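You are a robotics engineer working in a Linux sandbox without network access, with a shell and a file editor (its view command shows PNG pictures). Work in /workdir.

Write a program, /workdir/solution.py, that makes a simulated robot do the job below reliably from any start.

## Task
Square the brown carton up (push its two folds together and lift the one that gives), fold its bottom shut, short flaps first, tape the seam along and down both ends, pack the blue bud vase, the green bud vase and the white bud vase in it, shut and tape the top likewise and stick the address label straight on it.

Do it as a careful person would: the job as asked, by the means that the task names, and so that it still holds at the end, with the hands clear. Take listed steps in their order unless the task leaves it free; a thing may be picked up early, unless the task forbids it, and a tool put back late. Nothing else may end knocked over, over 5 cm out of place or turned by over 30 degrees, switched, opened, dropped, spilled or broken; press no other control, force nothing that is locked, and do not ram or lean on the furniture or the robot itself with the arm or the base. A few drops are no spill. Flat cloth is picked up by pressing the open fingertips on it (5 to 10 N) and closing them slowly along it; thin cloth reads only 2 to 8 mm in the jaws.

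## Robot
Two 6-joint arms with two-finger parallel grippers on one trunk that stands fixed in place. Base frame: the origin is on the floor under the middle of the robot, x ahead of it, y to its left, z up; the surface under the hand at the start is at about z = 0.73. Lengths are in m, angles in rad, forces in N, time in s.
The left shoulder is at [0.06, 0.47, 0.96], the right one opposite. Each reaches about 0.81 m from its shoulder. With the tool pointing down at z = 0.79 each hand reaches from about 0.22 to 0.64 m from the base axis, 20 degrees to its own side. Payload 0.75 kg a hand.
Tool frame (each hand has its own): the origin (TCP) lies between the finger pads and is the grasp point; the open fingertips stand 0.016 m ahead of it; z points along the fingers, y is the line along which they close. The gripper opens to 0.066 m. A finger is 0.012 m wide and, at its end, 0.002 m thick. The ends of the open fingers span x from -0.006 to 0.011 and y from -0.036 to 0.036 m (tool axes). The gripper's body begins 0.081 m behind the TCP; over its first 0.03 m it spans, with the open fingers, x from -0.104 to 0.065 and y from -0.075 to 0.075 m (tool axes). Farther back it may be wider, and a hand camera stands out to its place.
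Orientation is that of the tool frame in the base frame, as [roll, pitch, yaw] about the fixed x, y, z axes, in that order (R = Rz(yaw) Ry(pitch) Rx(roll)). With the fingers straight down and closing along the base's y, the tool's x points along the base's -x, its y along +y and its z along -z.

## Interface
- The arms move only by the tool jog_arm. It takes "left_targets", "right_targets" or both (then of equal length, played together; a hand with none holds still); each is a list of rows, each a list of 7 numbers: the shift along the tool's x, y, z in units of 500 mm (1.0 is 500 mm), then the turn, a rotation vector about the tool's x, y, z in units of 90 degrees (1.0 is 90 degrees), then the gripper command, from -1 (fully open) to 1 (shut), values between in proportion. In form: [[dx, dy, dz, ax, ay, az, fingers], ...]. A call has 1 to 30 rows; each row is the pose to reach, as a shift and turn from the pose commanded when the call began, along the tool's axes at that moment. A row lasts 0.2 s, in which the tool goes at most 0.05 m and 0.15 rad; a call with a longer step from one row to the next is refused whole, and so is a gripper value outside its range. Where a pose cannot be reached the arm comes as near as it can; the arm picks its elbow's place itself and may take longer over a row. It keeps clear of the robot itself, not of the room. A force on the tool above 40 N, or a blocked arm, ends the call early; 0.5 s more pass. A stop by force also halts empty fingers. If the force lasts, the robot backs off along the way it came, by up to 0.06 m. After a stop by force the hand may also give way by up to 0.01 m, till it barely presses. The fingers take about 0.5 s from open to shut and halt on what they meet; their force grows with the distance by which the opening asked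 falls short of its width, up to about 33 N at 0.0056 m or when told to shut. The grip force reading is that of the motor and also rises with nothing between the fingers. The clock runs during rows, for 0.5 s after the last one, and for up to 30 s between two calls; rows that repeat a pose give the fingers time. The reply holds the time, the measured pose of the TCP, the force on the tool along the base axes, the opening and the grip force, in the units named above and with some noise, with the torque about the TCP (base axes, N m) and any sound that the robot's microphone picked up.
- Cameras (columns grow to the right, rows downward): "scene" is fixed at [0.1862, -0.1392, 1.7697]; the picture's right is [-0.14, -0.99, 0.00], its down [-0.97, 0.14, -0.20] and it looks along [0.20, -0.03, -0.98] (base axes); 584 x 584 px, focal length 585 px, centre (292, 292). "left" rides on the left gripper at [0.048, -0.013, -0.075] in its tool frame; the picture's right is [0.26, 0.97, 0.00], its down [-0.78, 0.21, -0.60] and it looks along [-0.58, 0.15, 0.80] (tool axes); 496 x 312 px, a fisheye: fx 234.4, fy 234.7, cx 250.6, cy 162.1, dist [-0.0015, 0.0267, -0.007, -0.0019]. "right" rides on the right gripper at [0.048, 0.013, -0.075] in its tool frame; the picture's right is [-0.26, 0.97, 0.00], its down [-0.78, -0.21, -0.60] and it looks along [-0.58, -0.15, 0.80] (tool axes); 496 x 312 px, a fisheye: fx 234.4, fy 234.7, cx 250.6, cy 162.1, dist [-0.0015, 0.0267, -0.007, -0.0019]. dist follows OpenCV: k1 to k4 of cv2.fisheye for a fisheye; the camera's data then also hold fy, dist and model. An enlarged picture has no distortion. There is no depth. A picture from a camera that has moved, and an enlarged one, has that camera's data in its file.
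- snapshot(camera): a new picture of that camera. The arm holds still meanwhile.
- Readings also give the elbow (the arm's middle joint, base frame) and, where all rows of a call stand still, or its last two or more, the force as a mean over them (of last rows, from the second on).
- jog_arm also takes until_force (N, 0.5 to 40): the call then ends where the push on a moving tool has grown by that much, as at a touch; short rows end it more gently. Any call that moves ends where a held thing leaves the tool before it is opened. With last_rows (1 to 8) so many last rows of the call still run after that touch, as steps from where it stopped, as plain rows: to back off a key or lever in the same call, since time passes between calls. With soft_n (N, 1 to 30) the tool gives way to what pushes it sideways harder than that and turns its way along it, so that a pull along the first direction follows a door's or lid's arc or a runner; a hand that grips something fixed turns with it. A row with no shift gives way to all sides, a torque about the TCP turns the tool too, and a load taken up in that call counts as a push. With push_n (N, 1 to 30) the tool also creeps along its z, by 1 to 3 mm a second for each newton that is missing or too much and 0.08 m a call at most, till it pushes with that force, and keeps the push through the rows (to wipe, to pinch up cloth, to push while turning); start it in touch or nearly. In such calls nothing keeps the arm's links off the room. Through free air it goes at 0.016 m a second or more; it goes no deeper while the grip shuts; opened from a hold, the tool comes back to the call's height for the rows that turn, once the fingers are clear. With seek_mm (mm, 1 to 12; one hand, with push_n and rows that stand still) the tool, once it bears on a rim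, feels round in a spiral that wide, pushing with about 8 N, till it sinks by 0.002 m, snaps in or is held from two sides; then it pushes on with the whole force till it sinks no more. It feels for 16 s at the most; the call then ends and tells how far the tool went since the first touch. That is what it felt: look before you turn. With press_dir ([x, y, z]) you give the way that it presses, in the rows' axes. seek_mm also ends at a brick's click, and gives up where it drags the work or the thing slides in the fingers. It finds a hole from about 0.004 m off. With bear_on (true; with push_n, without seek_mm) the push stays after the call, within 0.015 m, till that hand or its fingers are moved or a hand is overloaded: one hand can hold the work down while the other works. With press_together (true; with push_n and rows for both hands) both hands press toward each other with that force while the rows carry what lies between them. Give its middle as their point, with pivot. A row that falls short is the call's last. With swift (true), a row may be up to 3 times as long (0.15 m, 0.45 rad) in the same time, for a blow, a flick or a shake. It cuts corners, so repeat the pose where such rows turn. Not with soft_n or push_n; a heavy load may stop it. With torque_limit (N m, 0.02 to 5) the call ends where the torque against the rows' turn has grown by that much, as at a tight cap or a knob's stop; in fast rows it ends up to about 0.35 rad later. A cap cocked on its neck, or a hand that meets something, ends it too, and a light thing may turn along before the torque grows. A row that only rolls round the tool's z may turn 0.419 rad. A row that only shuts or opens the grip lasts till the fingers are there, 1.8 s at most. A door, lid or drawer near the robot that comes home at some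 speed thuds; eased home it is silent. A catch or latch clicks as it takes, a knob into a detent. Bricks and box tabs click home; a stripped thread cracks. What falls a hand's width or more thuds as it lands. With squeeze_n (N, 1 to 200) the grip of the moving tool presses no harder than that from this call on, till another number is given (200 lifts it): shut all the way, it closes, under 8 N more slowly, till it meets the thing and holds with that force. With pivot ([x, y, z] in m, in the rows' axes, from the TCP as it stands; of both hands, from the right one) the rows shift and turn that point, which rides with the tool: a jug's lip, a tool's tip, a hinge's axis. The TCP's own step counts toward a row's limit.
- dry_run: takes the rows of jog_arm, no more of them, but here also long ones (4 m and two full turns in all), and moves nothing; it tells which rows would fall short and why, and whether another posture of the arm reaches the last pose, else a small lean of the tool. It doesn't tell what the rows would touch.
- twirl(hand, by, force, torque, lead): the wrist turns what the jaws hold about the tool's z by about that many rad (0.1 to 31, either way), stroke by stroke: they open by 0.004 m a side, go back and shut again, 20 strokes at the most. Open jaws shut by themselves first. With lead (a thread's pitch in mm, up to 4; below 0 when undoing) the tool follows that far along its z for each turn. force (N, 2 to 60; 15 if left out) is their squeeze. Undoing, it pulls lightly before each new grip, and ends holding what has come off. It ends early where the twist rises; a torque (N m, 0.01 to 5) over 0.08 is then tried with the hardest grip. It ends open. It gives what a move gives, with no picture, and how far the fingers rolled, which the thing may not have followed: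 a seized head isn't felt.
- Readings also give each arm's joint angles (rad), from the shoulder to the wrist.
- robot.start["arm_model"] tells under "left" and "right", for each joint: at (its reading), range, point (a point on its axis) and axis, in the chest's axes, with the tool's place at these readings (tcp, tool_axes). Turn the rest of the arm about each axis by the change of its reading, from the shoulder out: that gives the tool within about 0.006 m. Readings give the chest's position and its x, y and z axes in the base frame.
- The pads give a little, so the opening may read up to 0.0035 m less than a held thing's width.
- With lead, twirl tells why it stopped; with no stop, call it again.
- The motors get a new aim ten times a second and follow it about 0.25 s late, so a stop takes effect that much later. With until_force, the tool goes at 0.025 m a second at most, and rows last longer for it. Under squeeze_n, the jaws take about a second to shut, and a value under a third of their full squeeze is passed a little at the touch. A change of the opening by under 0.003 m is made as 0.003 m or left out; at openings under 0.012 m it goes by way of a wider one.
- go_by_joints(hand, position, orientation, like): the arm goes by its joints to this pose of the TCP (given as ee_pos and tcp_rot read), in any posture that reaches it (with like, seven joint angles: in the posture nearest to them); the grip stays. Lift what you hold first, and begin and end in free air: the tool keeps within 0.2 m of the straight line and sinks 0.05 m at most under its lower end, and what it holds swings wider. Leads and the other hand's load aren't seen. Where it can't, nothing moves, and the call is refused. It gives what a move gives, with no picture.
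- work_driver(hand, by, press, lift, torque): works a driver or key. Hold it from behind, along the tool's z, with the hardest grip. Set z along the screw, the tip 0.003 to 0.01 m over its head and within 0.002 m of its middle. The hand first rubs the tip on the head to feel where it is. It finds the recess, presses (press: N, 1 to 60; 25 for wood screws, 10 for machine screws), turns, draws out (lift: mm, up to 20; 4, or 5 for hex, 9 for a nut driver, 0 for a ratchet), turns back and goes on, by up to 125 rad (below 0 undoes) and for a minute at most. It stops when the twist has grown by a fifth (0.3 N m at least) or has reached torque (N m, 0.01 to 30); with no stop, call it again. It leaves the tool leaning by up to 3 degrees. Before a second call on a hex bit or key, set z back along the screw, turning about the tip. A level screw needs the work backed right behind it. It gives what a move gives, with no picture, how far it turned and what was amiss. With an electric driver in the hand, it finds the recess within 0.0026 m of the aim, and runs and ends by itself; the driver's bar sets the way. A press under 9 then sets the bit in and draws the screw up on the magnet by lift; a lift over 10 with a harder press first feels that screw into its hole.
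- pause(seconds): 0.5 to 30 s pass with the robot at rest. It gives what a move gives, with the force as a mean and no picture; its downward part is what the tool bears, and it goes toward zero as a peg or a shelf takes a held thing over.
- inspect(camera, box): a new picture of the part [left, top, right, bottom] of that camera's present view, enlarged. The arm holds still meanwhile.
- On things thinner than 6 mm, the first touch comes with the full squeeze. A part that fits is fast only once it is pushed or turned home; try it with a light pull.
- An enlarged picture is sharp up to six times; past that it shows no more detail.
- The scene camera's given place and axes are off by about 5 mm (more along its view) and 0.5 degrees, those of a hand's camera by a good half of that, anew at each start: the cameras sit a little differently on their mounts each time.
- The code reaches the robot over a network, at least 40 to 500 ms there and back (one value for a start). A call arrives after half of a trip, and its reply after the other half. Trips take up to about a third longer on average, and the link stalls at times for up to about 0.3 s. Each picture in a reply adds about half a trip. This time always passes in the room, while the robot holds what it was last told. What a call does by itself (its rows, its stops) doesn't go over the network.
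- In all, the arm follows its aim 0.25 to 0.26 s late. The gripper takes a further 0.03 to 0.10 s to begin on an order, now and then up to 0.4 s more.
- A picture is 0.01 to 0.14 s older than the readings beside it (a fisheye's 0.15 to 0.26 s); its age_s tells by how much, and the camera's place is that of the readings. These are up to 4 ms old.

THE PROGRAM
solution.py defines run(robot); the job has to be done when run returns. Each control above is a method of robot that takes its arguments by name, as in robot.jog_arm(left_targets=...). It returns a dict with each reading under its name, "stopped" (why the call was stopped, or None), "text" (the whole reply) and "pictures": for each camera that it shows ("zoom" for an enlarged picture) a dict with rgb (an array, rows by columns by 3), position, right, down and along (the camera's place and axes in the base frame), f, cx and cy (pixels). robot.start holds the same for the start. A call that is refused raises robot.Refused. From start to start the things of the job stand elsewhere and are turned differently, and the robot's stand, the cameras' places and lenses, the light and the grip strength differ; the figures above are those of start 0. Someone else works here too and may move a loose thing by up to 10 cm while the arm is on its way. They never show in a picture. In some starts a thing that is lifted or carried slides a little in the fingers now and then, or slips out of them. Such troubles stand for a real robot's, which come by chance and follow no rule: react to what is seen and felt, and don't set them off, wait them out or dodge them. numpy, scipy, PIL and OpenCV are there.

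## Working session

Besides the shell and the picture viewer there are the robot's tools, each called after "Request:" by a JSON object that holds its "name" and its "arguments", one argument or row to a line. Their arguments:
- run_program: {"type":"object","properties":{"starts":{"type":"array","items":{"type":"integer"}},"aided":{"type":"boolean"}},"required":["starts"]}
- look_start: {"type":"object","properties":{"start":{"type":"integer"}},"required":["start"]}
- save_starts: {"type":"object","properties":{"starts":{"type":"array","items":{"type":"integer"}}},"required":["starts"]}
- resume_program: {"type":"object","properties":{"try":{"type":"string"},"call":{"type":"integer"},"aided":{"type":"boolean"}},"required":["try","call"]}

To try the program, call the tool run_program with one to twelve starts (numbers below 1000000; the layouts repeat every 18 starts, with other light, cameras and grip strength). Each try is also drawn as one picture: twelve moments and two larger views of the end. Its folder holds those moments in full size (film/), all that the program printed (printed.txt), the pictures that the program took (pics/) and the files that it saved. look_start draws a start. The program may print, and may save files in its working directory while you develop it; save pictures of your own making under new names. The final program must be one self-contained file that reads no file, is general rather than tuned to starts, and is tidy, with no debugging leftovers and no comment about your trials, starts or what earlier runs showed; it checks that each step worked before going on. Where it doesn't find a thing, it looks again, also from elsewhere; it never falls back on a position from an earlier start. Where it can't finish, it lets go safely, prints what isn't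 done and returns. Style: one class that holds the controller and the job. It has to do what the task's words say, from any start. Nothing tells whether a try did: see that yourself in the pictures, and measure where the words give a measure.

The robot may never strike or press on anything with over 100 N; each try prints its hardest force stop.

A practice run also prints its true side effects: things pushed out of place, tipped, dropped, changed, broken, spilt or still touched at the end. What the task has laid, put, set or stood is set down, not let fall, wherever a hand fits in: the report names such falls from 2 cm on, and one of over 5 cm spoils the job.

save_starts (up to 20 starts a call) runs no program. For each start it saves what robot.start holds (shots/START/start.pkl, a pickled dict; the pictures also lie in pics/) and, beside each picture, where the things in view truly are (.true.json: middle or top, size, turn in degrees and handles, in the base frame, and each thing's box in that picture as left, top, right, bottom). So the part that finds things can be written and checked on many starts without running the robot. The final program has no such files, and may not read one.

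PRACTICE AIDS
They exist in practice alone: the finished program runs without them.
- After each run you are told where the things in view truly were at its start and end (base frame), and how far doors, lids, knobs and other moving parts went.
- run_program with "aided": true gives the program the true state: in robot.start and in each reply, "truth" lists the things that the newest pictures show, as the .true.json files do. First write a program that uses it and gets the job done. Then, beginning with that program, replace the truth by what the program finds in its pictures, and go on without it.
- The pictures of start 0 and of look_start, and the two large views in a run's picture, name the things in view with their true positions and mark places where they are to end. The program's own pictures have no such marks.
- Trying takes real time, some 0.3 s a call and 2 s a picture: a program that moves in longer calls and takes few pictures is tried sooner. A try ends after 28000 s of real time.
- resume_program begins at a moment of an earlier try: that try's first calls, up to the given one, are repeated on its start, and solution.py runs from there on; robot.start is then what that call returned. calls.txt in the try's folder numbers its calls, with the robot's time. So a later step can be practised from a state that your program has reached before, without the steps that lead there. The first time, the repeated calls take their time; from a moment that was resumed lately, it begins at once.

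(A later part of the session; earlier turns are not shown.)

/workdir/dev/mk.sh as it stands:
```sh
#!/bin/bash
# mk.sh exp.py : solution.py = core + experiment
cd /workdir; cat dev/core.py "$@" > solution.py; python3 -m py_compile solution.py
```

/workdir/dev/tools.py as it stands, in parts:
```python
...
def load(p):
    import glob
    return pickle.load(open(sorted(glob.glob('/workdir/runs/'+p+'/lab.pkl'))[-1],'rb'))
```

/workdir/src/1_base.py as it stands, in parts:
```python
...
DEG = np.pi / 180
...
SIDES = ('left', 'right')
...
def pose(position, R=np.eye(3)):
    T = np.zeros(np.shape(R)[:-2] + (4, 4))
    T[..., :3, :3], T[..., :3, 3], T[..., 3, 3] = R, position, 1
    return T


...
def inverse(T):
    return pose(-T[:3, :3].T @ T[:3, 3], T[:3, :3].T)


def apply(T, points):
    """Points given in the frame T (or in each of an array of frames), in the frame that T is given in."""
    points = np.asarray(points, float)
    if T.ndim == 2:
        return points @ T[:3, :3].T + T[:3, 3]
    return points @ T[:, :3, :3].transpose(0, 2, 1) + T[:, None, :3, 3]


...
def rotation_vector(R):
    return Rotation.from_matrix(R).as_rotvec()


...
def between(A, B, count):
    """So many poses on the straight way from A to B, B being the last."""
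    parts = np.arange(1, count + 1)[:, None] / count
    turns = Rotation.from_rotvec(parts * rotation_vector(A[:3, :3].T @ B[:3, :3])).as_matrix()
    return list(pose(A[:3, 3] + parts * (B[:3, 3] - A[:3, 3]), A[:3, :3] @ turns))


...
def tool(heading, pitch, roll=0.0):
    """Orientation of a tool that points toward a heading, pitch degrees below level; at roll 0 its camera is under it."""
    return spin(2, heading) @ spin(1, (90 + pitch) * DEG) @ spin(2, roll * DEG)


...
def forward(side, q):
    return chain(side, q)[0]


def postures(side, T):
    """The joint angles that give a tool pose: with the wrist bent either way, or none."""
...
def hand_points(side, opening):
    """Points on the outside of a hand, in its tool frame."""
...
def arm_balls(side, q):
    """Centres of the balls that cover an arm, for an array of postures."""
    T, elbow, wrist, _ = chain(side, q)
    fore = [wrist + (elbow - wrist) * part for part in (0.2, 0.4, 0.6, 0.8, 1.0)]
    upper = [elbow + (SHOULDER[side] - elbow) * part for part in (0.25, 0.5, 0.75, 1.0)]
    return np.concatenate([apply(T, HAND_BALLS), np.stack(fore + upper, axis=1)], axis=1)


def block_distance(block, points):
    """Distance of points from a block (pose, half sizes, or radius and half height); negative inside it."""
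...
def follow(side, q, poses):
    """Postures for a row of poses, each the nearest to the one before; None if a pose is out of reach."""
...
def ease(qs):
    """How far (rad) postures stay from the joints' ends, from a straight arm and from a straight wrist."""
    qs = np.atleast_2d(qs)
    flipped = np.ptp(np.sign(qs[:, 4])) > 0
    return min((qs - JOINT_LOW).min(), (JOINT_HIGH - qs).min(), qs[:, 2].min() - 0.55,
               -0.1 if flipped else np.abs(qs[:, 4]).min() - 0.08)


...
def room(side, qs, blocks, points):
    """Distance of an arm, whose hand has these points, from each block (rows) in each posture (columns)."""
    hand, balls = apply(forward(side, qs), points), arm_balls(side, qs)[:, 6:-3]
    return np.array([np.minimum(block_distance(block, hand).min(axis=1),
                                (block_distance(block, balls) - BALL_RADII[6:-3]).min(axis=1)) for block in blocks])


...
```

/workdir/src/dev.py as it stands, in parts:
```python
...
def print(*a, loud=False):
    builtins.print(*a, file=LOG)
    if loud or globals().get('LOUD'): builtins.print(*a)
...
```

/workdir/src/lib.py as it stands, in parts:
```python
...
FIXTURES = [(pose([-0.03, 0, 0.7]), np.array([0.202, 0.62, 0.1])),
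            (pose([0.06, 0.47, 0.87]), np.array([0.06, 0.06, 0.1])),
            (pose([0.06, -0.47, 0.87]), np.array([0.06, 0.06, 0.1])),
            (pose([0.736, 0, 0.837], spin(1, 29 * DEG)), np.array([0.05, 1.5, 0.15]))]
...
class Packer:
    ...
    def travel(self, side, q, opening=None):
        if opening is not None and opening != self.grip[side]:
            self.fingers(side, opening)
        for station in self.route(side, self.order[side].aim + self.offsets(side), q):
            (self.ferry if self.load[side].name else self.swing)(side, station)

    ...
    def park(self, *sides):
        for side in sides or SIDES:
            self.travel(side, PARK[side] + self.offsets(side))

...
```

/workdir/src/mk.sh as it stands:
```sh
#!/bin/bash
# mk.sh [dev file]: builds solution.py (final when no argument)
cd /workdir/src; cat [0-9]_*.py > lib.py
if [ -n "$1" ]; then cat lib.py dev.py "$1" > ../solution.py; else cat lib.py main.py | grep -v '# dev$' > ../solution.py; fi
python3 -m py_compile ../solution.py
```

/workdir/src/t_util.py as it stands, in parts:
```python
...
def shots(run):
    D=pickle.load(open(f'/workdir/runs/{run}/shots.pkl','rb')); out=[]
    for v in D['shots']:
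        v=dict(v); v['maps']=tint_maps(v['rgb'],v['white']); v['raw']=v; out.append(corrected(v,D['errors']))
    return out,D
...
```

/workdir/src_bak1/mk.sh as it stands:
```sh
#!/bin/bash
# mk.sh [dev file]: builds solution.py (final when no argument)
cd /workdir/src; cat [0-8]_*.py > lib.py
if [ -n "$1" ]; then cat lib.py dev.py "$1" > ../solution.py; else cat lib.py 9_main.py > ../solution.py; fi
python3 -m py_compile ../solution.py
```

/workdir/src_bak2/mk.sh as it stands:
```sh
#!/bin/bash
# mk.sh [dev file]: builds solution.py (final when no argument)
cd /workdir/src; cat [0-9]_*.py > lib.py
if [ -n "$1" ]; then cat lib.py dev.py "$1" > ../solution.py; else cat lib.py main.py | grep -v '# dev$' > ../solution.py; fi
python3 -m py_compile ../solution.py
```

```bash
cd /workdir/src; cat 3_vision.py 4_calibration.py
```

```text
# ---------------------------------------------------------------- pictures

def project(view, points):
    d = points - view['position']
    x, y, z = d @ view['right'], d @ view['down'], d @ view['along']
    if view.get('model') == 'fisheye':
        r = np.hypot(x, y) + 1e-12
        angle = np.arctan2(r, z)
        scale = angle * np.polyval([*view['dist'][::-1], 1], np.minimum(angle, 1.3) ** 2) / r
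    else:
        scale = 1 / np.maximum(z, 1e-3)
    return np.stack([view['cx'] + view['f'] * x * scale, view['cy'] + view.get('fy', view['f']) * y * scale], axis=-1)


def moved(view, T):
    """The view with its camera carried along by the motion T."""
    axes = {name: T[:3, :3] @ view[name] for name in ('right', 'down', 'along')}
    return dict(view, position=apply(T, view['position']), **axes)


def sample(image, pixels):
    """Values of a one-channel image at these pixels; NaN outside it."""
    flat = np.asarray(pixels, np.float32).reshape(-1, 2) - 0.5
    padded = np.resize(flat, (len(flat) // 1000 + 1, 1000, 2))
    values = cv2.remap(image, padded, None, cv2.INTER_LINEAR, borderMode=cv2.BORDER_CONSTANT, borderValue=np.nan)
    return values.ravel()[:len(flat)].reshape(np.shape(pixels)[:-1])


def colours_at(view, points):
    pixels = project(view, points)
    return np.stack([sample(view['rgb'][..., k].astype(np.float32), pixels) for k in range(3)], axis=1) + 4


def table_colour(view):
    """The colour that the bare table has in a camera, scaled to a mean of one; None where it shows too little of it."""
    colours = colours_at(view, grid(np.linspace(0.3, 0.6, 30), np.linspace(-0.7, 0.15, 70), [TABLE]))
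    colours = colours[np.isfinite(colours[:, 0]) & (colours.max(axis=1) < 255) & (colours.min(axis=1) > 60)]
    if len(colours) < 100:
        return None
    colours = colours[colours[:, 2] > 0.85 * np.percentile(colours[:, 2], 95)]
    return np.median(colours / colours.mean(axis=1, keepdims=True), axis=0)


def tint_maps(rgb, white):
    """For each colour of the job, how much of it each pixel has, from 0 to 1; NaN on the dark grey robot."""
    image = (cv2.GaussianBlur(rgb.astype(np.float32), (0, 0), 0.7) + 4) / white.astype(np.float32)
    r, g, b = np.log(image).transpose(2, 0, 1)
    light = image.mean(axis=2) / np.percentile(image.mean(axis=2), 92)
    grey = (light < 0.45) & (r - b < 0.13) & (np.abs(g - r) < 0.25) & (b - g < 0.35)
    robot = cv2.dilate(cv2.morphologyEx(grey.astype(np.uint8), cv2.MORPH_OPEN, np.ones((3, 3))), np.ones((5, 5))) > 0
    maps = {'brown': (r - b) / 0.34, 'wood': (r - b) / 0.17, 'red': (r - g - 0.45) / 0.45, 'tape': (r - b - 0.5) / 0.35,
            'blue': (b - r - 0.15) / 0.5, 'green': (g - r - 0.08) / 0.25}
    maps = {name: np.where(robot & (name in ('brown', 'wood')), np.nan, np.clip(value, 0, 1)).astype(np.float32)
            for name, value in maps.items()}
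    maps['wood'] -= np.clip((r - b - 0.24) / 0.08, 0, 1)
    plain = np.clip(1 - (np.abs(r - b + 0.1) - 0.12) / 0.22, 0, 1) * np.clip((0.25 - g + r) / 0.15, 0, 1)
    maps['white'] = (plain * np.clip((light - 0.25) / 0.2, 0, 1)).astype(np.float32)
    maps['navy'] = (np.clip((b - r - 0.1) / 0.12, 0, 1) * np.clip((0.6 - light) / 0.2, 0, 1)).astype(np.float32)
    maps['paper'] = (plain * np.clip((light - 0.15) / 0.7, 0, 1)).astype(np.float32)
    return maps


def rim(view, solid):
    """Indices of a convex solid's corners along its outline in a view."""
    rays = solid - view['position']
    axis = unit(rays.mean(axis=0))
    across = unit(np.cross(axis, view['down']))
    plane = rays @ np.array([across, np.cross(axis, across)]).T / np.maximum(rays @ axis, 1e-3)[:, None]
    return cv2.convexHull((1000 * plane).astype(np.float32), returnPoints=False).ravel()


def outline(view, solids, spacing):
    """Spots on the joint outline of solids: weights on their corners, pixels and outward normals."""
    corners, first = np.vstack(solids), 0
    cover = np.zeros((2 * view['rgb'].shape[0], 2 * view['rgb'].shape[1]), np.uint8)
    weights, pixels, normals = [], [], []
    for solid in solids:
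        ring = rim(view, solid) + first
        ends, first = np.roll(ring, -1), first + len(solid)
        lengths = norm(corners[ends] - corners[ring])
        counts = np.ceil(lengths / spacing).astype(int)
        edge = np.repeat(np.arange(len(ring)), counts)
        part = np.concatenate([(np.arange(n) + 0.5) / n for n in counts])
        spots = np.zeros((len(edge), len(corners)))
        spots[np.arange(len(edge)), ring[edge]], spots[np.arange(len(edge)), ends[edge]] = 1 - part, part
        at = project(view, spots @ corners)
        tangent = unit(project(view, spots @ corners + 0.01 * (corners[ends] - corners[ring])[edge]) - at)
        normal = tangent[:, ::-1] * [1, -1]
        normal *= np.sign(np.sum((at - at.mean(axis=0)) * normal))
        hull = cv2.convexHull(np.clip(2 * np.vstack([at, project(view, corners[ring])]), -4e3, 4e3).astype(np.int32))
        cv2.fillConvexPoly(cover, hull, 1)
        long = lengths[edge] > min(0.005, lengths.max() / 2)
        weights, pixels, normals = weights + [spots[long]], pixels + [at[long]], normals + [normal[long]]
    weights, pixels, normals = np.vstack(weights), np.vstack(pixels), np.vstack(normals)
    cover = cover.astype(np.float32)
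    bare = (sample(cover, 2 * (pixels + 1.5 * normals)) < 0.5) & (sample(cover, 2 * (pixels + 4 * normals)) < 0.5)
    return weights[bare], pixels[bare], normals[bare]


def find_edges(view, tint, solids, reach, spacing=0.008):
    """Where the tint really ends, within reach (m) of each outline spot; also the share of spots in view that found it."""
    weights, pixels, normals = outline(view, solids, spacing)
    span = np.clip(reach * view['f'] / norm(np.vstack(solids).mean(axis=0) - view['position']), 2, 40)
    steps = np.arange(-span, span + 0.1, 0.25)
    line = pixels[:, None] + steps[None, :, None] * normals[:, None]
    image, side = view['maps'][tint], 1.5 * normals[:, None]
    drop = sample(image, line - side) - sample(image, line + side)
    seen = np.isfinite(drop[:, len(steps) // 2])
    drop = np.nan_to_num(drop)
    best = (drop * (1 - 0.4 * np.abs(steps) / span)).argmax(axis=1)
    near = drop * (np.abs(steps - steps[best][:, None]) <= 2)
    peak = np.maximum(near - 0.6 * near.max(axis=1, keepdims=True), 0) + 1e-9
    found = pixels + (peak @ steps / peak.sum(axis=1))[:, None] * normals
    good = seen & (near.max(axis=1) > 0.3)
    return {'weights': weights[good], 'pixels': found[good], 'normals': normals[good], 'seen': int(seen.sum())}


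def edge_errors(view, corners, edges):
    """How far (mm) the outline lies from the edges found."""
    points = edges['weights'] @ corners
    pixels = np.sum((project(view, points) - edges['pixels']) * edges['normals'], axis=1)
    return pixels * norm(points - view['position']) * 1000 / view['f']


def refine(views, tint, shape, guess, spread, reaches=(0.012, 0.006, 0.003)):
    """Fits a shape's numbers to its outline in the views. Gives them, the share of the outline that fits and its spots."""
    guess, spread = np.asarray(guess, float), np.asarray(spread, float)
    p = guess
    for reach in reaches:
        edges = [find_edges(view, tint, shape(p), reach) for view in views]

        def errors(numbers):
            corners = np.vstack(shape(numbers))
            return np.concatenate([edge_errors(view, corners, found) for view, found in zip(views, edges)])

        def misfit(numbers):
            e, scale = errors(numbers), 250 * reach
            return np.concatenate([np.sign(e) * scale * np.sqrt(np.log1p((e / scale) ** 2)), 3 * (numbers - guess) / spread])

        p = least_squares(misfit, p, x_scale=spread, max_nfev=12).x
    hits = int(np.sum(np.abs(errors(p)) < 2))
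    return p, hits / max(1, sum(found['seen'] for found in edges)), hits


def seek(views, tint, shape, guess, reach, turns, cell=0.004):
    """Tries a shape at every place within reach of a guess (x, y, yaw, ...) and every turn; gives the best and its score."""
    guess = np.asarray(guess, float)
    corners = np.vstack(shape(guess))
    height, band = corners[:, 2].mean(), max(3, round(0.02 / cell)) | 1
    half = int((1.5 * norm(corners[:, :2] - guess[:2]).max() + 0.03) / cell)
    slack = int(reach / cell)
    axis = np.arange(-half - slack, half + slack + 1) * cell
    plane = np.stack(np.broadcast_arrays(guess[0] + axis, guess[1] + axis[:, None], height), axis=-1)
    images = [np.nan_to_num(2 * sample(view['maps'][tint], project(view, plane)) - 1) for view in views]
    best = (-np.inf, guess)
    for turn in turns:
        p = guess + turn * (np.arange(len(guess)) == 2)
        score, solids = 0, shape(p)
        for view, image in zip(views, images):
            inside = np.zeros((2 * half + 1, 2 * half + 1), np.uint8)
            for solid in solids:
                rays = solid - view['position']
                hit = view['position'] + rays * ((height - view['position'][2]) / np.minimum(rays[:, 2:], -0.02))
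                cv2.fillConvexPoly(inside, cv2.convexHull(np.round((hit[:, :2] - guess[:2]) / cell + half).astype(np.int32)), 1)
            kernel = np.ones((band, band))
            core, around = inside.astype(np.float32), (cv2.dilate(inside, kernel) - inside).astype(np.float32)
            core -= 0.7 * cv2.erode(inside, kernel)
            score = score + cv2.matchTemplate(image, core / core.sum() - around / max(around.sum(), 1), cv2.TM_CCORR) / 2
        _, top, _, spot = cv2.minMaxLoc(score / len(views))
        if top > best[0]:
            p[:2] += (np.array(spot) - slack) * cell
            best = (top, p)
    return best[1], best[0]


def seen_mean(values):
    """Each row's mean over the values that were in view; NaN where under a third were."""
    seen = np.isfinite(values).sum(axis=1)
    return np.where(3 * seen >= values.shape[1], np.nansum(values, axis=1) / np.maximum(seen, 1), np.nan)


def seek_vase(views, colour, centre, reach, height, cell=0.003):
    """Tries a vase at every place within reach: glaze must show above and the brown sleeve round it. Gives its foot or None."""
    axis = np.arange(-reach, reach + cell / 2, cell)
    feet = grid(centre[0] + axis, centre[1] + axis, [0])
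    feet[:, 2] = height(feet)
    glaze = np.vstack([RING[::4] * 0.017 + 0.036 * Z, RING[2::4] * 0.01 + 0.044 * Z])
    scores = []
    for view in views:
        facing = RING[RING @ unit((view['position'] - centre) * [1, 1, 0]) > -0.2]
        sleeve = np.vstack([facing * 0.026 + 0.022 * Z, facing[::2] * 0.0265 + 0.012 * Z])
        inner, outer, brown = (seen_mean(sample(view['maps'][tint], project(view, feet[:, None] + spots)))
                               for tint, spots in ((colour, glaze), (colour, sleeve), ('brown', sleeve)))
        scores.append((inner - outer) * (0.3 + 0.7 * brown))
    scores = np.nansum(scores, axis=0) / np.maximum(np.isfinite(scores).sum(axis=0), min(2, len(views)))
    x, y, z = feet[scores.argmax()]
    spot, share, _ = refine(views, colour, lambda p: vase_shape([*p, z], colour), [x, y], [0.01, 0.01], (0.005, 0.003))
    return np.array([*spot, z]) if scores.max() > 0.35 and share > 0.2 else None


# ---------------------------------------------------------------- calibration

# What may be off: the scene camera's pose; for each arm its six joint readings and its camera's mount.
ERRORS = {'scene': slice(0, 6), 'left': slice(6, 18), 'right': slice(18, 30)}
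ARM_SPREAD = [1.0 * DEG] * 3 + [2.0 * DEG] * 3 + [0.002] * 3 + [0.25 * DEG] * 3
ERROR_SPREAD = np.array([0.004, 0.004, 0.01] + [0.4 * DEG] * 3 + 2 * ARM_SPREAD)
MOUNT = {side: np.array([0.048, 0.013 * SIGN[side], -0.075]) for side in SIDES}


def corrected(view, errors):
    """A view as it was given, with its camera put where it really was."""
    camera, own = view['camera'], errors[ERRORS[view['camera']]]
    if camera == 'scene':
        at = pose(view['position'])
        return moved(view, at @ twist(own) @ inverse(at))
    true, read = (forward(camera, q) @ pose(MOUNT[camera]) for q in (view['q'] + own[:6], view['q']))
    return moved(view, true @ twist(own[6:]) @ inverse(read))


def trace_flat(view, place):
    """The outline of the flat carton in a view whose camera may be several degrees off; None if it doesn't fit."""
    spot, _ = seek([view], 'brown', flat_shape, place, 0.06, np.arange(-9, 10, 3) * DEG, 0.005)
    frame = lying(*spot, FLAT_SKEW)

    def shape(p):
        return placed(frame @ twist(p), FLAT_CARTON)

    p, share, hits = refine([view], 'brown', shape, np.zeros(6), [0.03] * 3 + [0.1] * 3, (0.016, 0.01, 0.005, 0.003))
    return find_edges(view, 'brown', shape(p), 0.003) if share > 0.5 and hits > 25 else None


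def calibrate(sightings, places, errors):
    """Fits the errors and the flat carton's places to sightings (view, number of the place, edges)."""
    def misfit(numbers):
        corners = [np.vstack(flat_shape(place)) for place in numbers[30:].reshape(-1, 3)]
        outlines = [edge_errors(corrected(view, numbers), corners[k], edges) for view, k, edges in sightings]
        damped = [np.arctan(e) * np.sqrt(25 / max(len(e), 25)) / 0.6 + 0.1 * e for e in outlines]
        return np.concatenate(damped + [numbers[:30] / ERROR_SPREAD])

    scale = np.concatenate([ERROR_SPREAD, np.tile([0.01, 0.01, 0.03], len(places))])
    numbers = np.concatenate([errors, np.ravel(places)])
    numbers = least_squares(misfit, numbers, x_scale=scale, max_nfev=25).x
    return numbers[:30], list(numbers[30:].reshape(-1, 3))
```

```bash
cd /workdir/src; cat > t25.py <<'E'
from t_util import *
D=pickle.load(open('/workdir/runs/093_start3009/shots.pkl','rb'))
n=0
for s,how,q,o,F,tag,m in D['log']:
    if tag.startswith('squar'):
        n+=1
        if 30<n<72:
            aim,sense,push,sent=o; qs=follow(s,aim,[sent])[0]
            print(n,s[0],how,forward(s,q)[:3,3],(1000*(q-aim)).round().astype(int),(1000*(qs-aim)).round().astype(int),aim.round(2),F[:3].round())
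E
python3 t25.py; sed -n 140,165p /workdir/runs/093_start3009/calls.txt | cut -c1-150
```

```text
31 r jog [ 0.365 -0.329  0.758] [ 4 -9  1  2 10 -9] [-7 -5  3 -2 -4  2] [0.43 0.44 2.13 0.01 0.61 0.22] [-3. -1. 16.]
32 r jog [ 0.364 -0.331  0.804] [1 3 3 2 3 3] [ -1 -33  -7   3   5   2] [0.43 0.3  2.12 0.01 0.76 0.22] [-1.  0. -9.]
33 l joints [0.172 0.251 1.001] [  3 -11   7  -5   8   7] [  2 -23   3  -3   6   7] [ 1.1  -0.34  2.12  0.    1.36 -0.  ] [ 1. -1. -3.]
34 r joints [ 0.173 -0.249  0.997] [ 0 -1 10 -3 -3 -2] [  5 -23  -3  -5   5  -5] [ 1.1  -0.34  2.12  0.    1.36 -0.  ] [ 2.  3. -5.]
35 l joints [ 0.266 -0.128  0.881] [-1 -1  1  3  1 -1] [  2  -5 -17  -3 -11   7] [ 1.26  0.7   1.23 -0.1   0.62  0.05] [-6. 18.  1.]
36 l joints [ 0.337 -0.122  0.86 ] [-1 -1  5  4 -2 -8] [ -3  -5 -17   7   2 -10] [ 1.07  0.82  1.08  0.34  0.67 -1.36] [-9. 18.  2.]
37 l joints [ 0.419 -0.112  0.86 ] [ 1  5 -6 -3  1 -4] [ -3  -5 -20   7   4  -5] [ 0.88  0.94  0.94  0.77  0.72 -2.77] [-16.  17.   2.]
38 l joints [ 0.278 -0.099  0.847] [-2  2 -2 -4  1  5] [  3 -46   3   7  -8   7] [ 1.09  0.67  1.54  1.19  0.39 -0.78] [  9. -14.  -7.]
39 l joints [0.172 0.247 1.   ] [ 5 -1  1 -2  1  0] [  4 -24   4  -4   6   4] [ 1.1  -0.34  2.12  0.    1.36 -0.  ] [  6. -10.   2.]
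40 r joints [ 0.236 -0.32   0.951] [ 3 -1 -1  0 -2  3] [ -3 -21   0  -7  -5   3] [ 1.   -0.35  2.35 -0.38  1.2   0.19] [ 4. 10.  1.]
41 r joints [ 0.289 -0.507  0.859] [-1  6  2 -4  8  1] [-5  4 -5  7 12 -4] [-0.71  0.27  2.29  0.67  1.33 -1.84] [-6.  7.  3.]
42 r joints [ 0.323 -0.469  0.896] [ -1   5   0   8   1 -12] [  5 -24   2  10  -2   2] [-0.45 -0.04  2.37  0.7   1.11  0.33] [10. -6. -4.]
43 r joints [ 0.338 -0.421  0.951] [ 0  4 -4  1  2 -4] [  5 -23   0   6  -6   6] [-0.2  -0.36  2.45  0.72  0.9   2.51] [ 9. -5.  0.]
44 r joints [ 0.173 -0.247  0.999] [ 1  1  3 -2 -3  0] [  5   2 -10  -4   2  -4] [ 1.1  -0.34  2.12  0.    1.36 -0.  ] [-3. -9. -5.]
45 l jog [0.172 0.25  1.   ] [ 5 -8  8 -5  6  0] [  4 -24   4  -4   6   4] [ 1.1  -0.34  2.12  0.    1.36 -0.  ] [ 0. -2. -4.]
46 l joints [ 0.303 -0.129  0.84 ] [ -2  -4   6   9 -11  -5] [  1  -7 -16   7 -12  -3] [ 1.17  0.82  1.14  0.09  0.61 -1.84] [-7. 19.  3.]
47 r joints [ 0.399 -0.447  0.856] [ 1 -2  1 -5 -2  2] [ -5  -2 -10   3  -5  -4] [-0.11  0.25  2.01  0.35  1.06 -0.52] [-10.   1.   2.]
48 l jog [ 0.301 -0.126  0.775] [-2  2  5 -1  3  4] [ 2 -5 -1  2 -7  0] [ 1.17  0.93  1.15  0.12  0.49 -1.88] [-2.  6.  4.]
49 r jog [ 0.399 -0.447  0.796] [-4  2 -3 -2  9  3] [-5 -1  4  5 -4 -5] [-0.11  0.4   2.05  0.4   0.89 -0.6 ] [3. 0. 5.]
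50 l jog [ 0.302 -0.13   0.756] [-2 -1 -6 -2  4  2] [  2  -6 -19   3  -9  -2] [ 1.17  0.98  1.15  0.14  0.45 -1.9 ] [-7. 17.  5.]
51 r jog [ 0.399 -0.446  0.771] [-4  0  2  2 -1 -3] [-5 -2  7  6 -8 -7] [-0.11  0.46  2.05  0.42  0.83 -0.64] [3. 0. 5.]
52 l jog [ 0.302 -0.13   0.755] [ -2 -39   3 -16  31  15] [  2  -5 -16   4 -11  -3] [ 1.17  1.02  1.13  0.15  0.42 -1.92] [-8. 18.  6.]
53 r jog [ 0.398 -0.446  0.766] [ -4 -40   4 -16  36  20] [-5 -2 -1  5 -8 -6] [-0.11  0.52  2.05  0.44  0.78 -0.67] [0. 1. 4.]
54 l jog [ 0.3   -0.127  0.805] [  1 -31 -17 -13  53  12] [  1 -51   3  -3   1   4] [ 1.17  0.9   1.18  0.12  0.5  -1.88] [  9. -20.  -6.]
55 r jog [ 0.4   -0.459  0.811] [ -4 -35  -4 -11  48  26] [ -5 -39 -10   0   5   9] [-0.14  0.41  2.02  0.38  0.91 -0.62] [-1.  1. -9.]
56 l jog [ 0.302 -0.129  0.79 ] [  0 -34  -6 -27  35  24] [  2  -5 -16   4 -11  -3] [ 1.17  0.94  1.16  0.13  0.48 -1.89] [-7. 18.  4.]
57 r jog [ 0.398 -0.452  0.8  ] [  2 -40   7 -13  34  20] [ 5 -2  6  5 -8 -6] [-0.13  0.43  2.04  0.4   0.88 -0.63] [ 2. -2.  5.]
58 l jog [ 0.302 -0.132  0.775] [ -1 -31  -1  -5  33   3] [  2   0 -12   9 -16  -8] [ 1.17  0.98  1.13  0.13  0.47 -1.89] [-7. 18.  6.]
59 r jog [ 0.398 -0.443  0.789] [  2 -38   6 -10  26  20] [  3   2   2  10 -13  -2] [-0.1   0.45  2.05  0.42  0.84 -0.62] [ 2. -1.  5.]
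60 l jog [ 0.303 -0.137  0.77 ] [ -1 -30  13   1  20  -6] [  2   4 -12   2  -4  -1] [ 1.17  1.01  1.07  0.12  0.5  -1.87] [-8. 20.  3.]
61 r jog [ 0.397 -0.433  0.788] [ -4 -31  -3  -1  29  20] [  2 -34  -1  15 -18   4] [-0.07  0.44  2.07  0.43  0.82 -0.61] [11. -2. -6.]
62 l jog [ 0.302 -0.141  0.772] [  4 -27  -1 -10  25  13] [  4   4 -15   3 -15  -1] [ 1.17  1.01  1.07  0.12  0.5  -1.87] [-9. 19.  5.]
63 r jog [ 0.393 -0.421  0.789] [ 23 -36   7  13  33  32] [ 24 -32   5  34   3   4] [-0.07  0.44  2.07  0.43  0.82 -0.61] [11. -0. -8.]
64 l jog [ 0.303 -0.141  0.772] [  2 -25  -3  -4  23   6] [  4   4 -15   3 -15  -1] [ 1.17  1.01  1.07  0.12  0.5  -1.87] [-6. 10.  4.]
65 r jog [ 0.376 -0.394  0.855] [ 28 -20   5  24  60  23] [ 32 -26   5  35  19   4] [-0.    0.24  2.07  0.38  0.99 -0.45] [-0. -1. -9.]
66 l jog [ 0.303 -0.141  0.771] [  2 -23  -5  -4  23   6] [  4   4 -15   3 -15  -1] [ 1.17  1.01  1.07  0.12  0.5  -1.87] [-3.  8.  4.]
67 r jog [ 0.388 -0.42   0.787] [ 21 -29  11  17  47  20] [19 10  3 34  3 -6] [-0.07  0.44  2.07  0.43  0.82 -0.61] [-2.  0.  6.]
68 l jog [ 0.3   -0.13   0.775] [  2 -31   3 -10  22   9] [ -2 -47   8   9 -16  -8] [ 1.17  0.97  1.15  0.13  0.46 -1.9 ] [  8. -21.  -6.]
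69 r jog [ 0.393 -0.444  0.787] [  1 -32  12  -6  36  14] [-2  7 -7  4  1 -6] [-0.11  0.45  2.05  0.42  0.84 -0.63] [-10.   1.   2.]
70 l jog [ 0.303 -0.13   0.872] [  0 -18 -26  -4  45  -1] [ -2 -46 -12   2  -4  -1] [ 1.17  0.8   1.13  0.08  0.65 -1.83] [-2.  4. -7.]
71 r jog [ 0.398 -0.445  0.878] [  0 -24 -12  -3  40  20] [ -2 -33  -9   5   0   4] [-0.11  0.23  2.    0.34  1.09 -0.51] [ 0.  0. -9.]
140 196.7 s snapshot
141 199.6 s go_by_joints
142 200.8 s pause
143 200.9 s snapshot
144 203.5 s go_by_joints
145 206.0 s go_by_joints
146 207.2 s pause
147 207.3 s snapshot
148 210.2 s go_by_joints
149 210.4 s snapshot
150 210.8 s inspect
151 216.5 s jog_arm
152 218.7 s go_by_joints
153 221.0 s go_by_joints
154 222.7 s jog_arm
155 222.8 s inspect
156 224.1 s jog_arm
157 225.0 s jog_arm
158 227.0 s jog_arm
159 228.4 s jog_arm
160 229.9 s jog_arm
161 231.2 s jog_arm
162 232.3 s jog_arm
163 236.4 s jog_arm
164 240.5 s jog_arm
165 241.6 s jog_arm
```

```bash
cd /workdir; grep -n ">>" runs/093_start30*/log.txt | cut -c1-260 | head -60; sed -n 1,30p runs/093_start3009/log.txt | cut -c1-220
```

```text
runs/093_start3006/log.txt:71:   >> 344 ['heard: snap']
runs/093_start3006/log.txt:169:   >> 710 ['heard: snap']
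runs/093_start3007/log.txt:72:   >> 394 ['heard: snap']
runs/093_start3007/log.txt:178:   >> 796 ['heard: snap']
runs/093_start3009/log.txt:91:   >> 489 ['heard: snap']
runs/093_start3009/log.txt:126:   >> 579 ['heard: snap, rip']
runs/093_start3009/log.txt:146:   >> 583 ['heard: snap']
runs/093_start3009/log.txt:182:   >> 671 ['heard: snap']
runs/093_start3009/log.txt:185:   >> 684 ['stopped in row 1 (right hand): the force on the tool passed its limit at 40 N (the readings are from after the stop); the commanded pose is now the me']
runs/093_start3010/log.txt:71:   >> 353 ['heard: snap']
runs/093_start3010/log.txt:169:   >> 721 ['heard: snap']
runs/093_start3011/log.txt:72:   >> 380 ['heard: snap']
runs/093_start3011/log.txt:75:   >> 389 ['stopped in row 8 (right hand): the force on the tool passed its limit at 51 N (the readings are from after the stop); the commanded pose is now the me']
runs/093_start3011/log.txt:76:   >> 392 ['stopped in row 3 (right hand): the force on the tool passed its limit at 50 N (the readings are from after the stop); the commanded pose is now the me']
runs/093_start3011/log.txt:102:   >> 399 ['stopped in row 8 (right hand): the force on the tool passed its limit at 52 N (the readings are from after the stop); the commanded pose is now the me']
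runs/093_start3011/log.txt:103:   >> 402 ['stopped in row 3 (right hand): the force on the tool passed its limit at 54 N (the readings are from after the stop); the commanded pose is now the me']
MARK m0 call 1 t 1.1
STEP 0 looking round
 [84] after: bbf=0.0 btf=0.0 bw=178.0 fbf=0.0 ftf=0.0 lbf=0.0 ltf=0.0 lw=2.0 rw=2.0 box [ 0.467 -0.315  0.725] yaw -109.1 z [ 0.95 -0.32 -0.  ]
MARK m1 call 68 t 86.4
STEP 1 squaring the carton
   dragged [ 473.736 -321.301 -108.781] [ 364. -306.  -75.] [-2.118  1.36   1.248] 0.010061770850831356
   dragged [ 361.882 -304.64   -73.752] [ 364. -306.  -75.] [-1.204  0.655  0.348] 0.010061770850831356
   touch [-0.103 -0.     0.015] [0.229 0.001 0.021]
   36 [-0.099 -0.001  0.017] [ 0.184 -0.008  0.087] 0.2903558998066827
Trouble with squaring the carton: the fold did not give.
TROUBLE 1 call 166 <run_path>.Trouble: the fold did not give
Traceback (most recent call last):
  File "solution.py", line 1983, in attempt
    step()
    ~~~~^^
  File "solution.py", line 1901, in square
    self.open_carton()
    ~~~~~~~~~~~~~~~~^^
  File "solution.py", line 1497, in open_carton
    raise Trouble('the fold did not give')
<run_path>.Trouble: the fold did not give

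   l [ 0.317 -0.136  0.864] e[ 0 -1 17] F[-2  4 -7] r [ 0.399 -0.445  0.862] e[-1  1 12] F[ 0  0 -9]
 [243] trouble: bbf=0.0 btf=0.0 bw=178.0 fbf=0.1 ftf=0.1 lbf=0.0 ltf=0.0 lw=2.0 box [ 0.354 -0.291  0.711] yaw -74.6 z [0.96 0.26 0.  ]
  things [('bud vase', [0.394, 0.086, 0.777], 0), ('bud vase', [0.369, -0.007, 0.777], 0), ('bud vase', [0.46, 0.017, 0.777], 0), ('address label', [0.59, 0.018, 0.805], 0), ('red tape gun', [0.47, -0.57, 0.759], 0), ('v
   dragged [ 362.386 -305.264  -74.609] [ 370. -294.  -78.] [ 1.744 -0.446  0.602] 0.01499895011225233
   touch [-0.103  0.001  0.001] [ 0.228 -0.001  0.008]
   36 [-0.103  0.001  0.001] [ 0.2   -0.002  0.082] 0.3134456000476591
   tube [ 0.355 -0.234] [-77.009  92.032] 0.8010899182561307
 [456] after: bbf=0.0 btf=0.0 bw=87.8 fbf=0.2 lbf=0.0 ltf=0.0 lw=92.2 rbf=0.0 rtf=0.0 rw=92.2 box [ 0.351 -0.232  0.799] yaw -77.0 z [ 0.97  0.23 -0.  ]
```

```bash
cd /workdir/src; cat > x/short.py <<'E'


def run(robot):
    D=pickle.load(open('/workdir/runs/093_start3009/shots.pkl','rb'))
    L=[e for e in D['log'] if e[5].startswith('squar')]
    rows={}
    for a,b in ((L[49],L[51]),(L[50],L[52])):
        A,B=a[3][3],b[3][3]
        rows[a[0]+'_targets']=[[*((inverse(A)@T)[:3,3]/0.5).tolist(),*(rotation_vector((inverse(A)@T)[:3,:3])/(90*DEG)).tolist(),1.0 if a[0]=='left' else -1.0] for T in between(A,B,4)]
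    builtins.print(robot.start['text'])
    builtins.print(robot.dry_run(**rows)['text'])
    r=robot.jog_arm(**rows)
    builtins.print(r['text'], r['stopped'], [k for k in r])
E
./mk.sh x/short.py
```

```text
(no output)
```

Request:
{"name": "resume_program", "arguments": {
  "try": "093_start3009",
  "call": 156,
  "aided": true
}}

```text
start 3009: the program ran to its end; ended at 225 s after 2 calls; force stops 0; side effects: none; picture: runs/094_start3009/film.png
truly, at the start (base frame, m): bud vase middle [0.38, 0.05, 0.777], turned 71.0 degrees; brown carton inside top [0.447, -0.243, 0.798], turned -109.0 degrees; bud vase middle [0.356, -0.044, 0.777], turned 71.0 degrees; bud vase middle [0.447, -0.019, 0.777], turned 71.0 degrees; address label middle [0.59, 0.018, 0.805], turned -110.0 degrees; vase board middle [0.405, -0.01, 0.736], turned -109.0 degrees; brown carton front bottom flap middle [0.41, -0.231, 0.732], turned to 0.0 degrees (shut 90.0, open 0.0); brown carton left bottom flap middle [0.425, -0.199, 0.738], turned to 0.0 degrees (shut 90.0, open 0.0); brown carton back bottom flap middle [0.368, -0.354, 0.74], turned to 0.0 degrees (shut 90.0, open 0.0); brown carton left wall middle [0.498, -0.224, 0.738], turned to 2.0 degrees (shut 90.0, open 0.0); brown carton back wall middle [0.445, -0.38, 0.74], turned to 178.0 degrees (shut 90.0, open 0.0); brown carton left top flap middle [0.572, -0.249, 0.738], turned to 0.0 degrees (shut 90.0, open 0.0); brown carton front top flap middle [0.564, -0.283, 0.732], turned to 0.0 degrees (shut 90.0, open 0.0); brown carton back top flap middle [0.522, -0.406, 0.74], turned to 0.0 degrees (shut 90.0, open 0.0); label feeder middle [0.62, 0.007, 0.767], turned -110.0 degrees
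truly, at the end (base frame, m): bud vase middle [0.394, 0.086, 0.777], turned 70.0 degrees; brown carton inside top [0.299, -0.251, 0.798], turned -75.0 degrees; bud vase middle [0.369, -0.007, 0.777], turned 70.0 degrees; bud vase middle [0.46, 0.017, 0.777], turned 70.0 degrees; address label middle [0.59, 0.018, 0.805], turned -110.0 degrees; brown carton left wall middle [0.331, -0.206, 0.738], turned to 2.0 degrees (shut 90.0, open 0.0); brown carton back wall middle [0.374, -0.365, 0.74], turned to 178.0 degrees (shut 90.0, open 0.0); brown carton right bottom flap middle [0.309, -0.42, 0.734], turned to 0.0 degrees (shut 90.0, open 0.0); brown carton left top flap middle [0.406, -0.186, 0.738], turned to 0.0 degrees (shut 90.0, open 0.0); brown carton left bottom flap middle [0.256, -0.226, 0.738], turned to 0.0 degrees (shut 90.0, open 0.0); brown carton back top flap middle [0.453, -0.344, 0.74], turned to 0.0 degrees (shut 90.0, open 0.0); brown carton back bottom flap middle [0.296, -0.387, 0.74], turned to 0.0 degrees (shut 90.0, open 0.0); brown carton front top flap middle [0.419, -0.219, 0.732], turned to 0.1 degrees (shut 90.0, open 0.0); brown carton front bottom flap middle [0.262, -0.261, 0.732], turned to 0.1 degrees (shut 90.0, open 0.0); red tape gun middle [0.47, -0.57, 0.759], turned -10.0 degrees; vase board middle [0.418, 0.027, 0.736], turned -110.0 degrees
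truly, parts that move: brown carton front bottom flap turns from 90 (shut) to 0 (open) degrees: 0 at the start, 0 to 0.1 on the way, 0.1 at the end; brown carton left bottom flap turns from 90 (shut) to 0 (open) degrees: 0 at the start, 0 to 0 on the way, 0 at the end; brown carton back bottom flap turns from 90 (shut) to 0 (open) degrees: 0 at the start, 0 to 0 on the way, 0 at the end; brown carton left wall turns from 90 (shut) to 0 (open) degrees: 2 at the start, 2 to 2 on the way, 2 at the end; brown carton back wall turns from 90 (shut) to 0 (open) degrees: 178 at the start, 178 to 178 on the way, 178 at the end; brown carton left top flap turns from 90 (shut) to 0 (open) degrees: 0 at the start, 0 to 0 on the way, 0 at the end; brown carton front top flap turns from 90 (shut) to 0 (open) degrees: 0 at the start, 0 to 0.1 on the way, 0.1 at the end; brown carton back top flap turns from 90 (shut) to 0 (open) degrees: 0 at the start, 0 to 0 on the way, 0 at the end
0.195]
left_force: [-7.7, 17.5, 5.6]
left_wrist_torque: [0.32, 0.12, -0.08]
left_opening: 0.0
left_grasp_force: 16.1
left_joint angles: [1.169, 0.976, 0.0, 1.14, 0.136, 0.456, -1.899]
left_elbow: [0.1701, 0.2102, 1.079]
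right_ee_pos: [0.399, -0.4466, 0.7713]
right_tcp_rot: [2.801, -0.043, -2.927]
right_force: [3.0, 0.3, 4.9]
right_wrist_torque: [0.08, 0.31, 0.14]
right_opening: 0.066
right_grasp_force: 0.0
right_joint angles: [-0.11, 0.463, 0.0, 2.051, 0.424, 0.829, -0.639]
right_elbow: [0.2459, -0.4899, 1.2018]
left joints allow a turn about the tool's z of: [0.0, -4.887]
right joints allow a turn about the tool's z of: [3.665, -2.269]
chest position: [-0.0001, 0.0001, 0.9599]
chest axes: [[1.0, 0.0, 0.0], [0.0, 1.0, 0.0], [0.0, 0.0, 1.0]]
left hand would fall short: row 1, 2, 3, 4 (row 1: the arm would meet the robot's body; short by 0.004 m and 0.0 rad; no clear posture reaches the last pose from here; it does with the tool turned by [-0.209, 0.122, -0.122] rad about the base axes)
time: 225.2
left_ee_pos: [0.3015, -0.1304, 0.7556]
left_tcp_rot: [2.567, -0.061, 0.195]
left_force: [-7.6, 17.6, 6.0]
left_wrist_torque: [0.32, 0.13, -0.04]
left_opening: 0.0
left_grasp_force: 16.5
left_joint angles: [1.169, 0.977, 0.0, 1.138, 0.136, 0.454, -1.901]
left_elbow: [0.1701, 0.21, 1.0782]
left hand out of reach, approached as far as the arm can: row 1 (row 1: the arm would meet the robot's body; short by 0.005 m and 0.0 rad)
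right_ee_pos: [0.3985, -0.4464, 0.7664]
right_tcp_rot: [2.799, -0.045, -2.925]
right_force: [0.4, 0.4, 4.4]
right_wrist_torque: [0.15, 0.33, 0.13]
right_opening: 0.066
right_grasp_force: 0.2
right_joint angles: [-0.11, 0.475, 0.0, 2.051, 0.428, 0.819, -0.646]
right_elbow: [0.2491, -0.4911, 1.199]
left joints allow a turn about the tool's z of: [0.0, -4.887]
right joints allow a turn about the tool's z of: [3.665, -2.269]
chest position: [-0.0001, 0.0001, 0.9599]
chest axes: [[1.0, 0.0, 0.0], [0.0, 1.0, 0.0], [0.0, 0.0, 1.0]] None ['stopped', 'text', 'time', 'left_ee_pos', 'left_tcp_rot', 'left_force', 'left_wrist_torque', 'left_opening', 'left_grasp_force', 'left_joint angles', 'left_elbow', 'left hand out of reach, approached as far as the arm can', 'right_ee_pos', 'right_tcp_rot', 'right_force', 'right_wrist_torque', 'right_opening', 'right_grasp_force', 'right_joint angles', 'right_elbow', "left joints allow a turn about the tool's z of", "right joints allow a turn about the tool's z of", 'chest position', 'chest axes', 'truth', 'pictures']
```

```bash
cd /workdir/src; cat > t26.py <<'E'
from t_util import *
q=np.array([1.169, 0.977, 1.138, 0.136, 0.454, -1.901])
print(room('left',q[None],FIXTURES,hand_points('left',0)).ravel())
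P=apply(forward('left',q),hand_points('left',0)); d=block_distance(FIXTURES[0],P); k=np.argsort(d)[:4]; print(P[k],hand_points('left',0)[k],d[k])
print(arm_balls('left',q[None])[0])
# all logged postures: min distance to the platform, and error
for run in range(3006,3012):
    D=pickle.load(open(f'/workdir/runs/093_start{run}/shots.pkl','rb'))
    out=[]
    for s,how,q,o,F,tag,m in D['log']:
        r=room(s,q[None],FIXTURES[:3],hand_points(s,0)).min()
        out.append((r,s[0],how,tag[:10],round(float(np.abs(q-o[0]).max()),3)))
    out.sort(); print(run,[(round(float(a),3),*b) for a,*b in out[:5]])
E
python3 t26.py
```

```text
[0.013 0.098 0.29  0.278]
[[ 0.174 -0.08   0.812]
 [ 0.194 -0.076  0.814]
 [ 0.178 -0.103  0.828]
 [ 0.197 -0.099  0.829]] [[-0.112 -0.028 -0.094]
 [-0.092 -0.028 -0.094]
 [-0.112  0.    -0.094]
 [-0.092  0.    -0.094]] [0.013 0.026 0.028 0.038]
[[ 0.298 -0.117  0.777]
 [ 0.283 -0.049  0.803]
 [ 0.295 -0.123  0.852]
 [ 0.206 -0.086  0.846]
 [ 0.341 -0.078  0.826]
 [ 0.28  -0.057  0.873]
 [ 0.271 -0.026  0.923]
 [ 0.251  0.021  0.954]
 [ 0.231  0.069  0.985]
 [ 0.21   0.116  1.016]
 [ 0.19   0.163  1.047]
 [ 0.17   0.21   1.078]
 [ 0.143  0.275  1.049]
 [ 0.115  0.34   1.019]
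 [ 0.088  0.405  0.99 ]
 [ 0.06   0.47   0.96 ]]
3006 [(0.012, 'l', 'jog', 'squaring t', 0.011), (0.014, 'l', 'jog', 'squaring t', 0.009), (0.017, 'l', 'jog', 'squaring t', 0.009), (0.017, 'l', 'jog', 'squaring t', 0.007), (0.017, 'l', 'jog', 'squaring t', 0.005)]
3007 [(0.04, 'r', 'jog', 'shutting a', 0.011), (0.044, 'r', 'jog', 'standing t', 0.002), (0.046, 'r', 'joints', 'looking ro', 0.017), (0.051, 'r', 'joints', 'squaring t', 0.008), (0.057, 'l', 'jog', 'shutting a', 0.005)]
3008 [(0.047, 'r', 'joints', 'trouble', 0.004), (0.048, 'r', 'joints', 'trouble', 0.005), (0.05, 'r', 'joints', 'squaring t', 0.004), (0.051, 'r', 'joints', 'squaring t', 0.003), (0.051, 'r', 'joints', 'trouble', 0.002)]
3009 [(0.011, 'l', 'jog', 'squaring t', 0.039), (0.013, 'l', 'jog', 'squaring t', 0.006), (0.027, 'l', 'jog', 'squaring t', 0.03), (0.028, 'l', 'jog', 'squaring t', 0.023), (0.029, 'l', 'jog', 'squaring t', 0.025)]
3010 [(0.028, 'l', 'jog', 'squaring t', 0.021), (0.03, 'r', 'jog', 'shutting a', 0.005), (0.03, 'l', 'jog', 'squaring t', 0.009), (0.031, 'l', 'jog', 'squaring t', 0.006), (0.032, 'l', 'jog', 'squaring t', 0.008)]
3011 [(0.036, 'r', 'joints', 'looking ro', 0.007), (0.037, 'l', 'jog', 'shutting a', 0.022), (0.041, 'l', 'jog', 'shutting a', 0.006), (0.048, 'l', 'jog', 'shutting a', 0.017), (0.055, 'r', 'joints', 'shutting a', 0.027)]
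```

```bash
cd /workdir/src; cat > x/short.py <<'E'


def experiment(J):
    rng=np.random.default_rng(1); out=[]
    J.blocks={}
    J.park()
    for side in SIDES:
        J.travel(side, postures(side, pose([0.36,-0.0 if side=='left' else -0.3,0.95], tool(-1.0 if side=='left' else 0.3, 70, 0)))[0], 0)
        n=0
        while n<130:
            head=rng.uniform(-110,0)*DEG if side=='left' else rng.uniform(-60,130)*DEG
            R=tool(head, rng.uniform(28,100), rng.choice([-90,90,0,180,rng.uniform(-180,180)]))
            y=rng.uniform(-0.2,0.2) if side=='left' else rng.uniform(-0.55,0.0); z=rng.uniform(0.745,0.88)
            poses=[pose([x,y,z],R) for x in np.arange(0.45,0.1,-0.003)]
            ok=[]
            qs=follow(side,J.q[side],between(J.order[side].sent,poses[30],12)+poses[30:])
            if qs is None: continue
            d=room(side,qs[12:],FIXTURES[:3],hand_points(side,0)).min(axis=0)
            if d[0]<0.045 or d.min()>-0.01: continue
            k=int(np.argmax(d<0.045)); 
            if k+24>len(d) or ease(qs[:12+k+24])<0.02: continue
            P=between(J.order[side].sent,poses[30+k],5)[:-1]+poses[30+k:30+k+24]
            rows=[[*((inverse(J.order[side].sent)@T)[:3,3]/0.5).tolist(),*(rotation_vector((inverse(J.order[side].sent)@T)[:3,:3])/(90*DEG)).tolist(),1.0] for T in P]
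            try: t=J.robot.dry_run(**{side+'_targets':rows})['text']
            except J.robot.Refused: continue
            n+=1; out.append((side,qs[12+k:12+k+24],t))
        J.park(side)
    pickle.dump(out,open('probe.pkl','wb'))
E
./mk.sh x/short.py
```

```text
(no output)
```

Request:
{"name": "resume_program", "arguments": {
  "try": "093_start3009",
  "call": 1,
  "aided": false
}}

```text
start 3009: the program ran to its end; ended at 65 s after 268 calls; force stops 0; side effects: none; picture: runs/095_start3009/film.png
truly, at the start (base frame, m): bud vase middle [0.38, 0.05, 0.777], turned 71.0 degrees; brown carton inside top [0.447, -0.243, 0.798], turned -109.0 degrees; bud vase middle [0.356, -0.044, 0.777], turned 71.0 degrees; bud vase middle [0.447, -0.019, 0.777], turned 71.0 degrees; address label middle [0.59, 0.018, 0.805], turned -110.0 degrees; vase board middle [0.405, -0.01, 0.736], turned -109.0 degrees; brown carton front bottom flap middle [0.41, -0.231, 0.732], turned to 0.0 degrees (shut 90.0, open 0.0); brown carton left bottom flap middle [0.425, -0.199, 0.738], turned to 0.0 degrees (shut 90.0, open 0.0); brown carton back bottom flap middle [0.368, -0.354, 0.74], turned to 0.0 degrees (shut 90.0, open 0.0); brown carton left wall middle [0.498, -0.224, 0.738], turned to 2.0 degrees (shut 90.0, open 0.0); brown carton back wall middle [0.445, -0.38, 0.74], turned to 178.0 degrees (shut 90.0, open 0.0); brown carton left top flap middle [0.572, -0.249, 0.738], turned to 0.0 degrees (shut 90.0, open 0.0); brown carton front top flap middle [0.564, -0.283, 0.732], turned to 0.0 degrees (shut 90.0, open 0.0); brown carton back top flap middle [0.522, -0.406, 0.74], turned to 0.0 degrees (shut 90.0, open 0.0); label feeder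 middle [0.62, 0.007, 0.767], turned -110.0 degrees
truly, at the end (base frame, m): bud vase middle [0.38, 0.05, 0.777], turned 71.0 degrees; brown carton inside top [0.447, -0.243, 0.798], turned -109.0 degrees; bud vase middle [0.356, -0.044, 0.777], turned 71.0 degrees; bud vase middle [0.447, -0.019, 0.777], turned 71.0 degrees; address label middle [0.59, 0.018, 0.805], turned -110.0 degrees; brown carton back bottom flap middle [0.368, -0.354, 0.74], turned to 0.0 degrees (shut 90.0, open 0.0); brown carton front bottom flap middle [0.41, -0.231, 0.732], turned to 0.0 degrees (shut 90.0, open 0.0); brown carton left bottom flap middle [0.425, -0.199, 0.738], turned to 0.0 degrees (shut 90.0, open 0.0); brown carton back wall middle [0.445, -0.38, 0.74], turned to 178.0 degrees (shut 90.0, open 0.0); brown carton left wall middle [0.498, -0.224, 0.738], turned to 2.0 degrees (shut 90.0, open 0.0); vase board middle [0.405, -0.01, 0.736], turned -109.0 degrees
truly, parts that move: brown carton front bottom flap turns from 90 (shut) to 0 (open) degrees: 0 at the start, 0 to 0 on the way, 0 at the end; brown carton left bottom flap turns from 90 (shut) to 0 (open) degrees: 0 at the start, 0 to 0 on the way, 0 at the end; brown carton back bottom flap turns from 90 (shut) to 0 (open) degrees: 0 at the start, 0 to 0 on the way, 0 at the end; brown carton left wall turns from 90 (shut) to 0 (open) degrees: 2 at the start, 2 to 2 on the way, 2 at the end; brown carton back wall turns from 90 (shut) to 0 (open) degrees: 178 at the start, 178 to 178 on the way, 178 at the end; brown carton left top flap turns from 90 (shut) to 0 (open) degrees: 0 at the start, 0 to 0 on the way, 0 at the end; brown carton front top flap turns from 90 (shut) to 0 (open) degrees: 0 at the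 start, 0 to 0 on the way, 0 at the end; brown carton back top flap turns from 90 (shut) to 0 (open) degrees: 0 at the start, 0 to 0 on the way, 0 at the end
end 65.3 calls 268 real 55 step None
```

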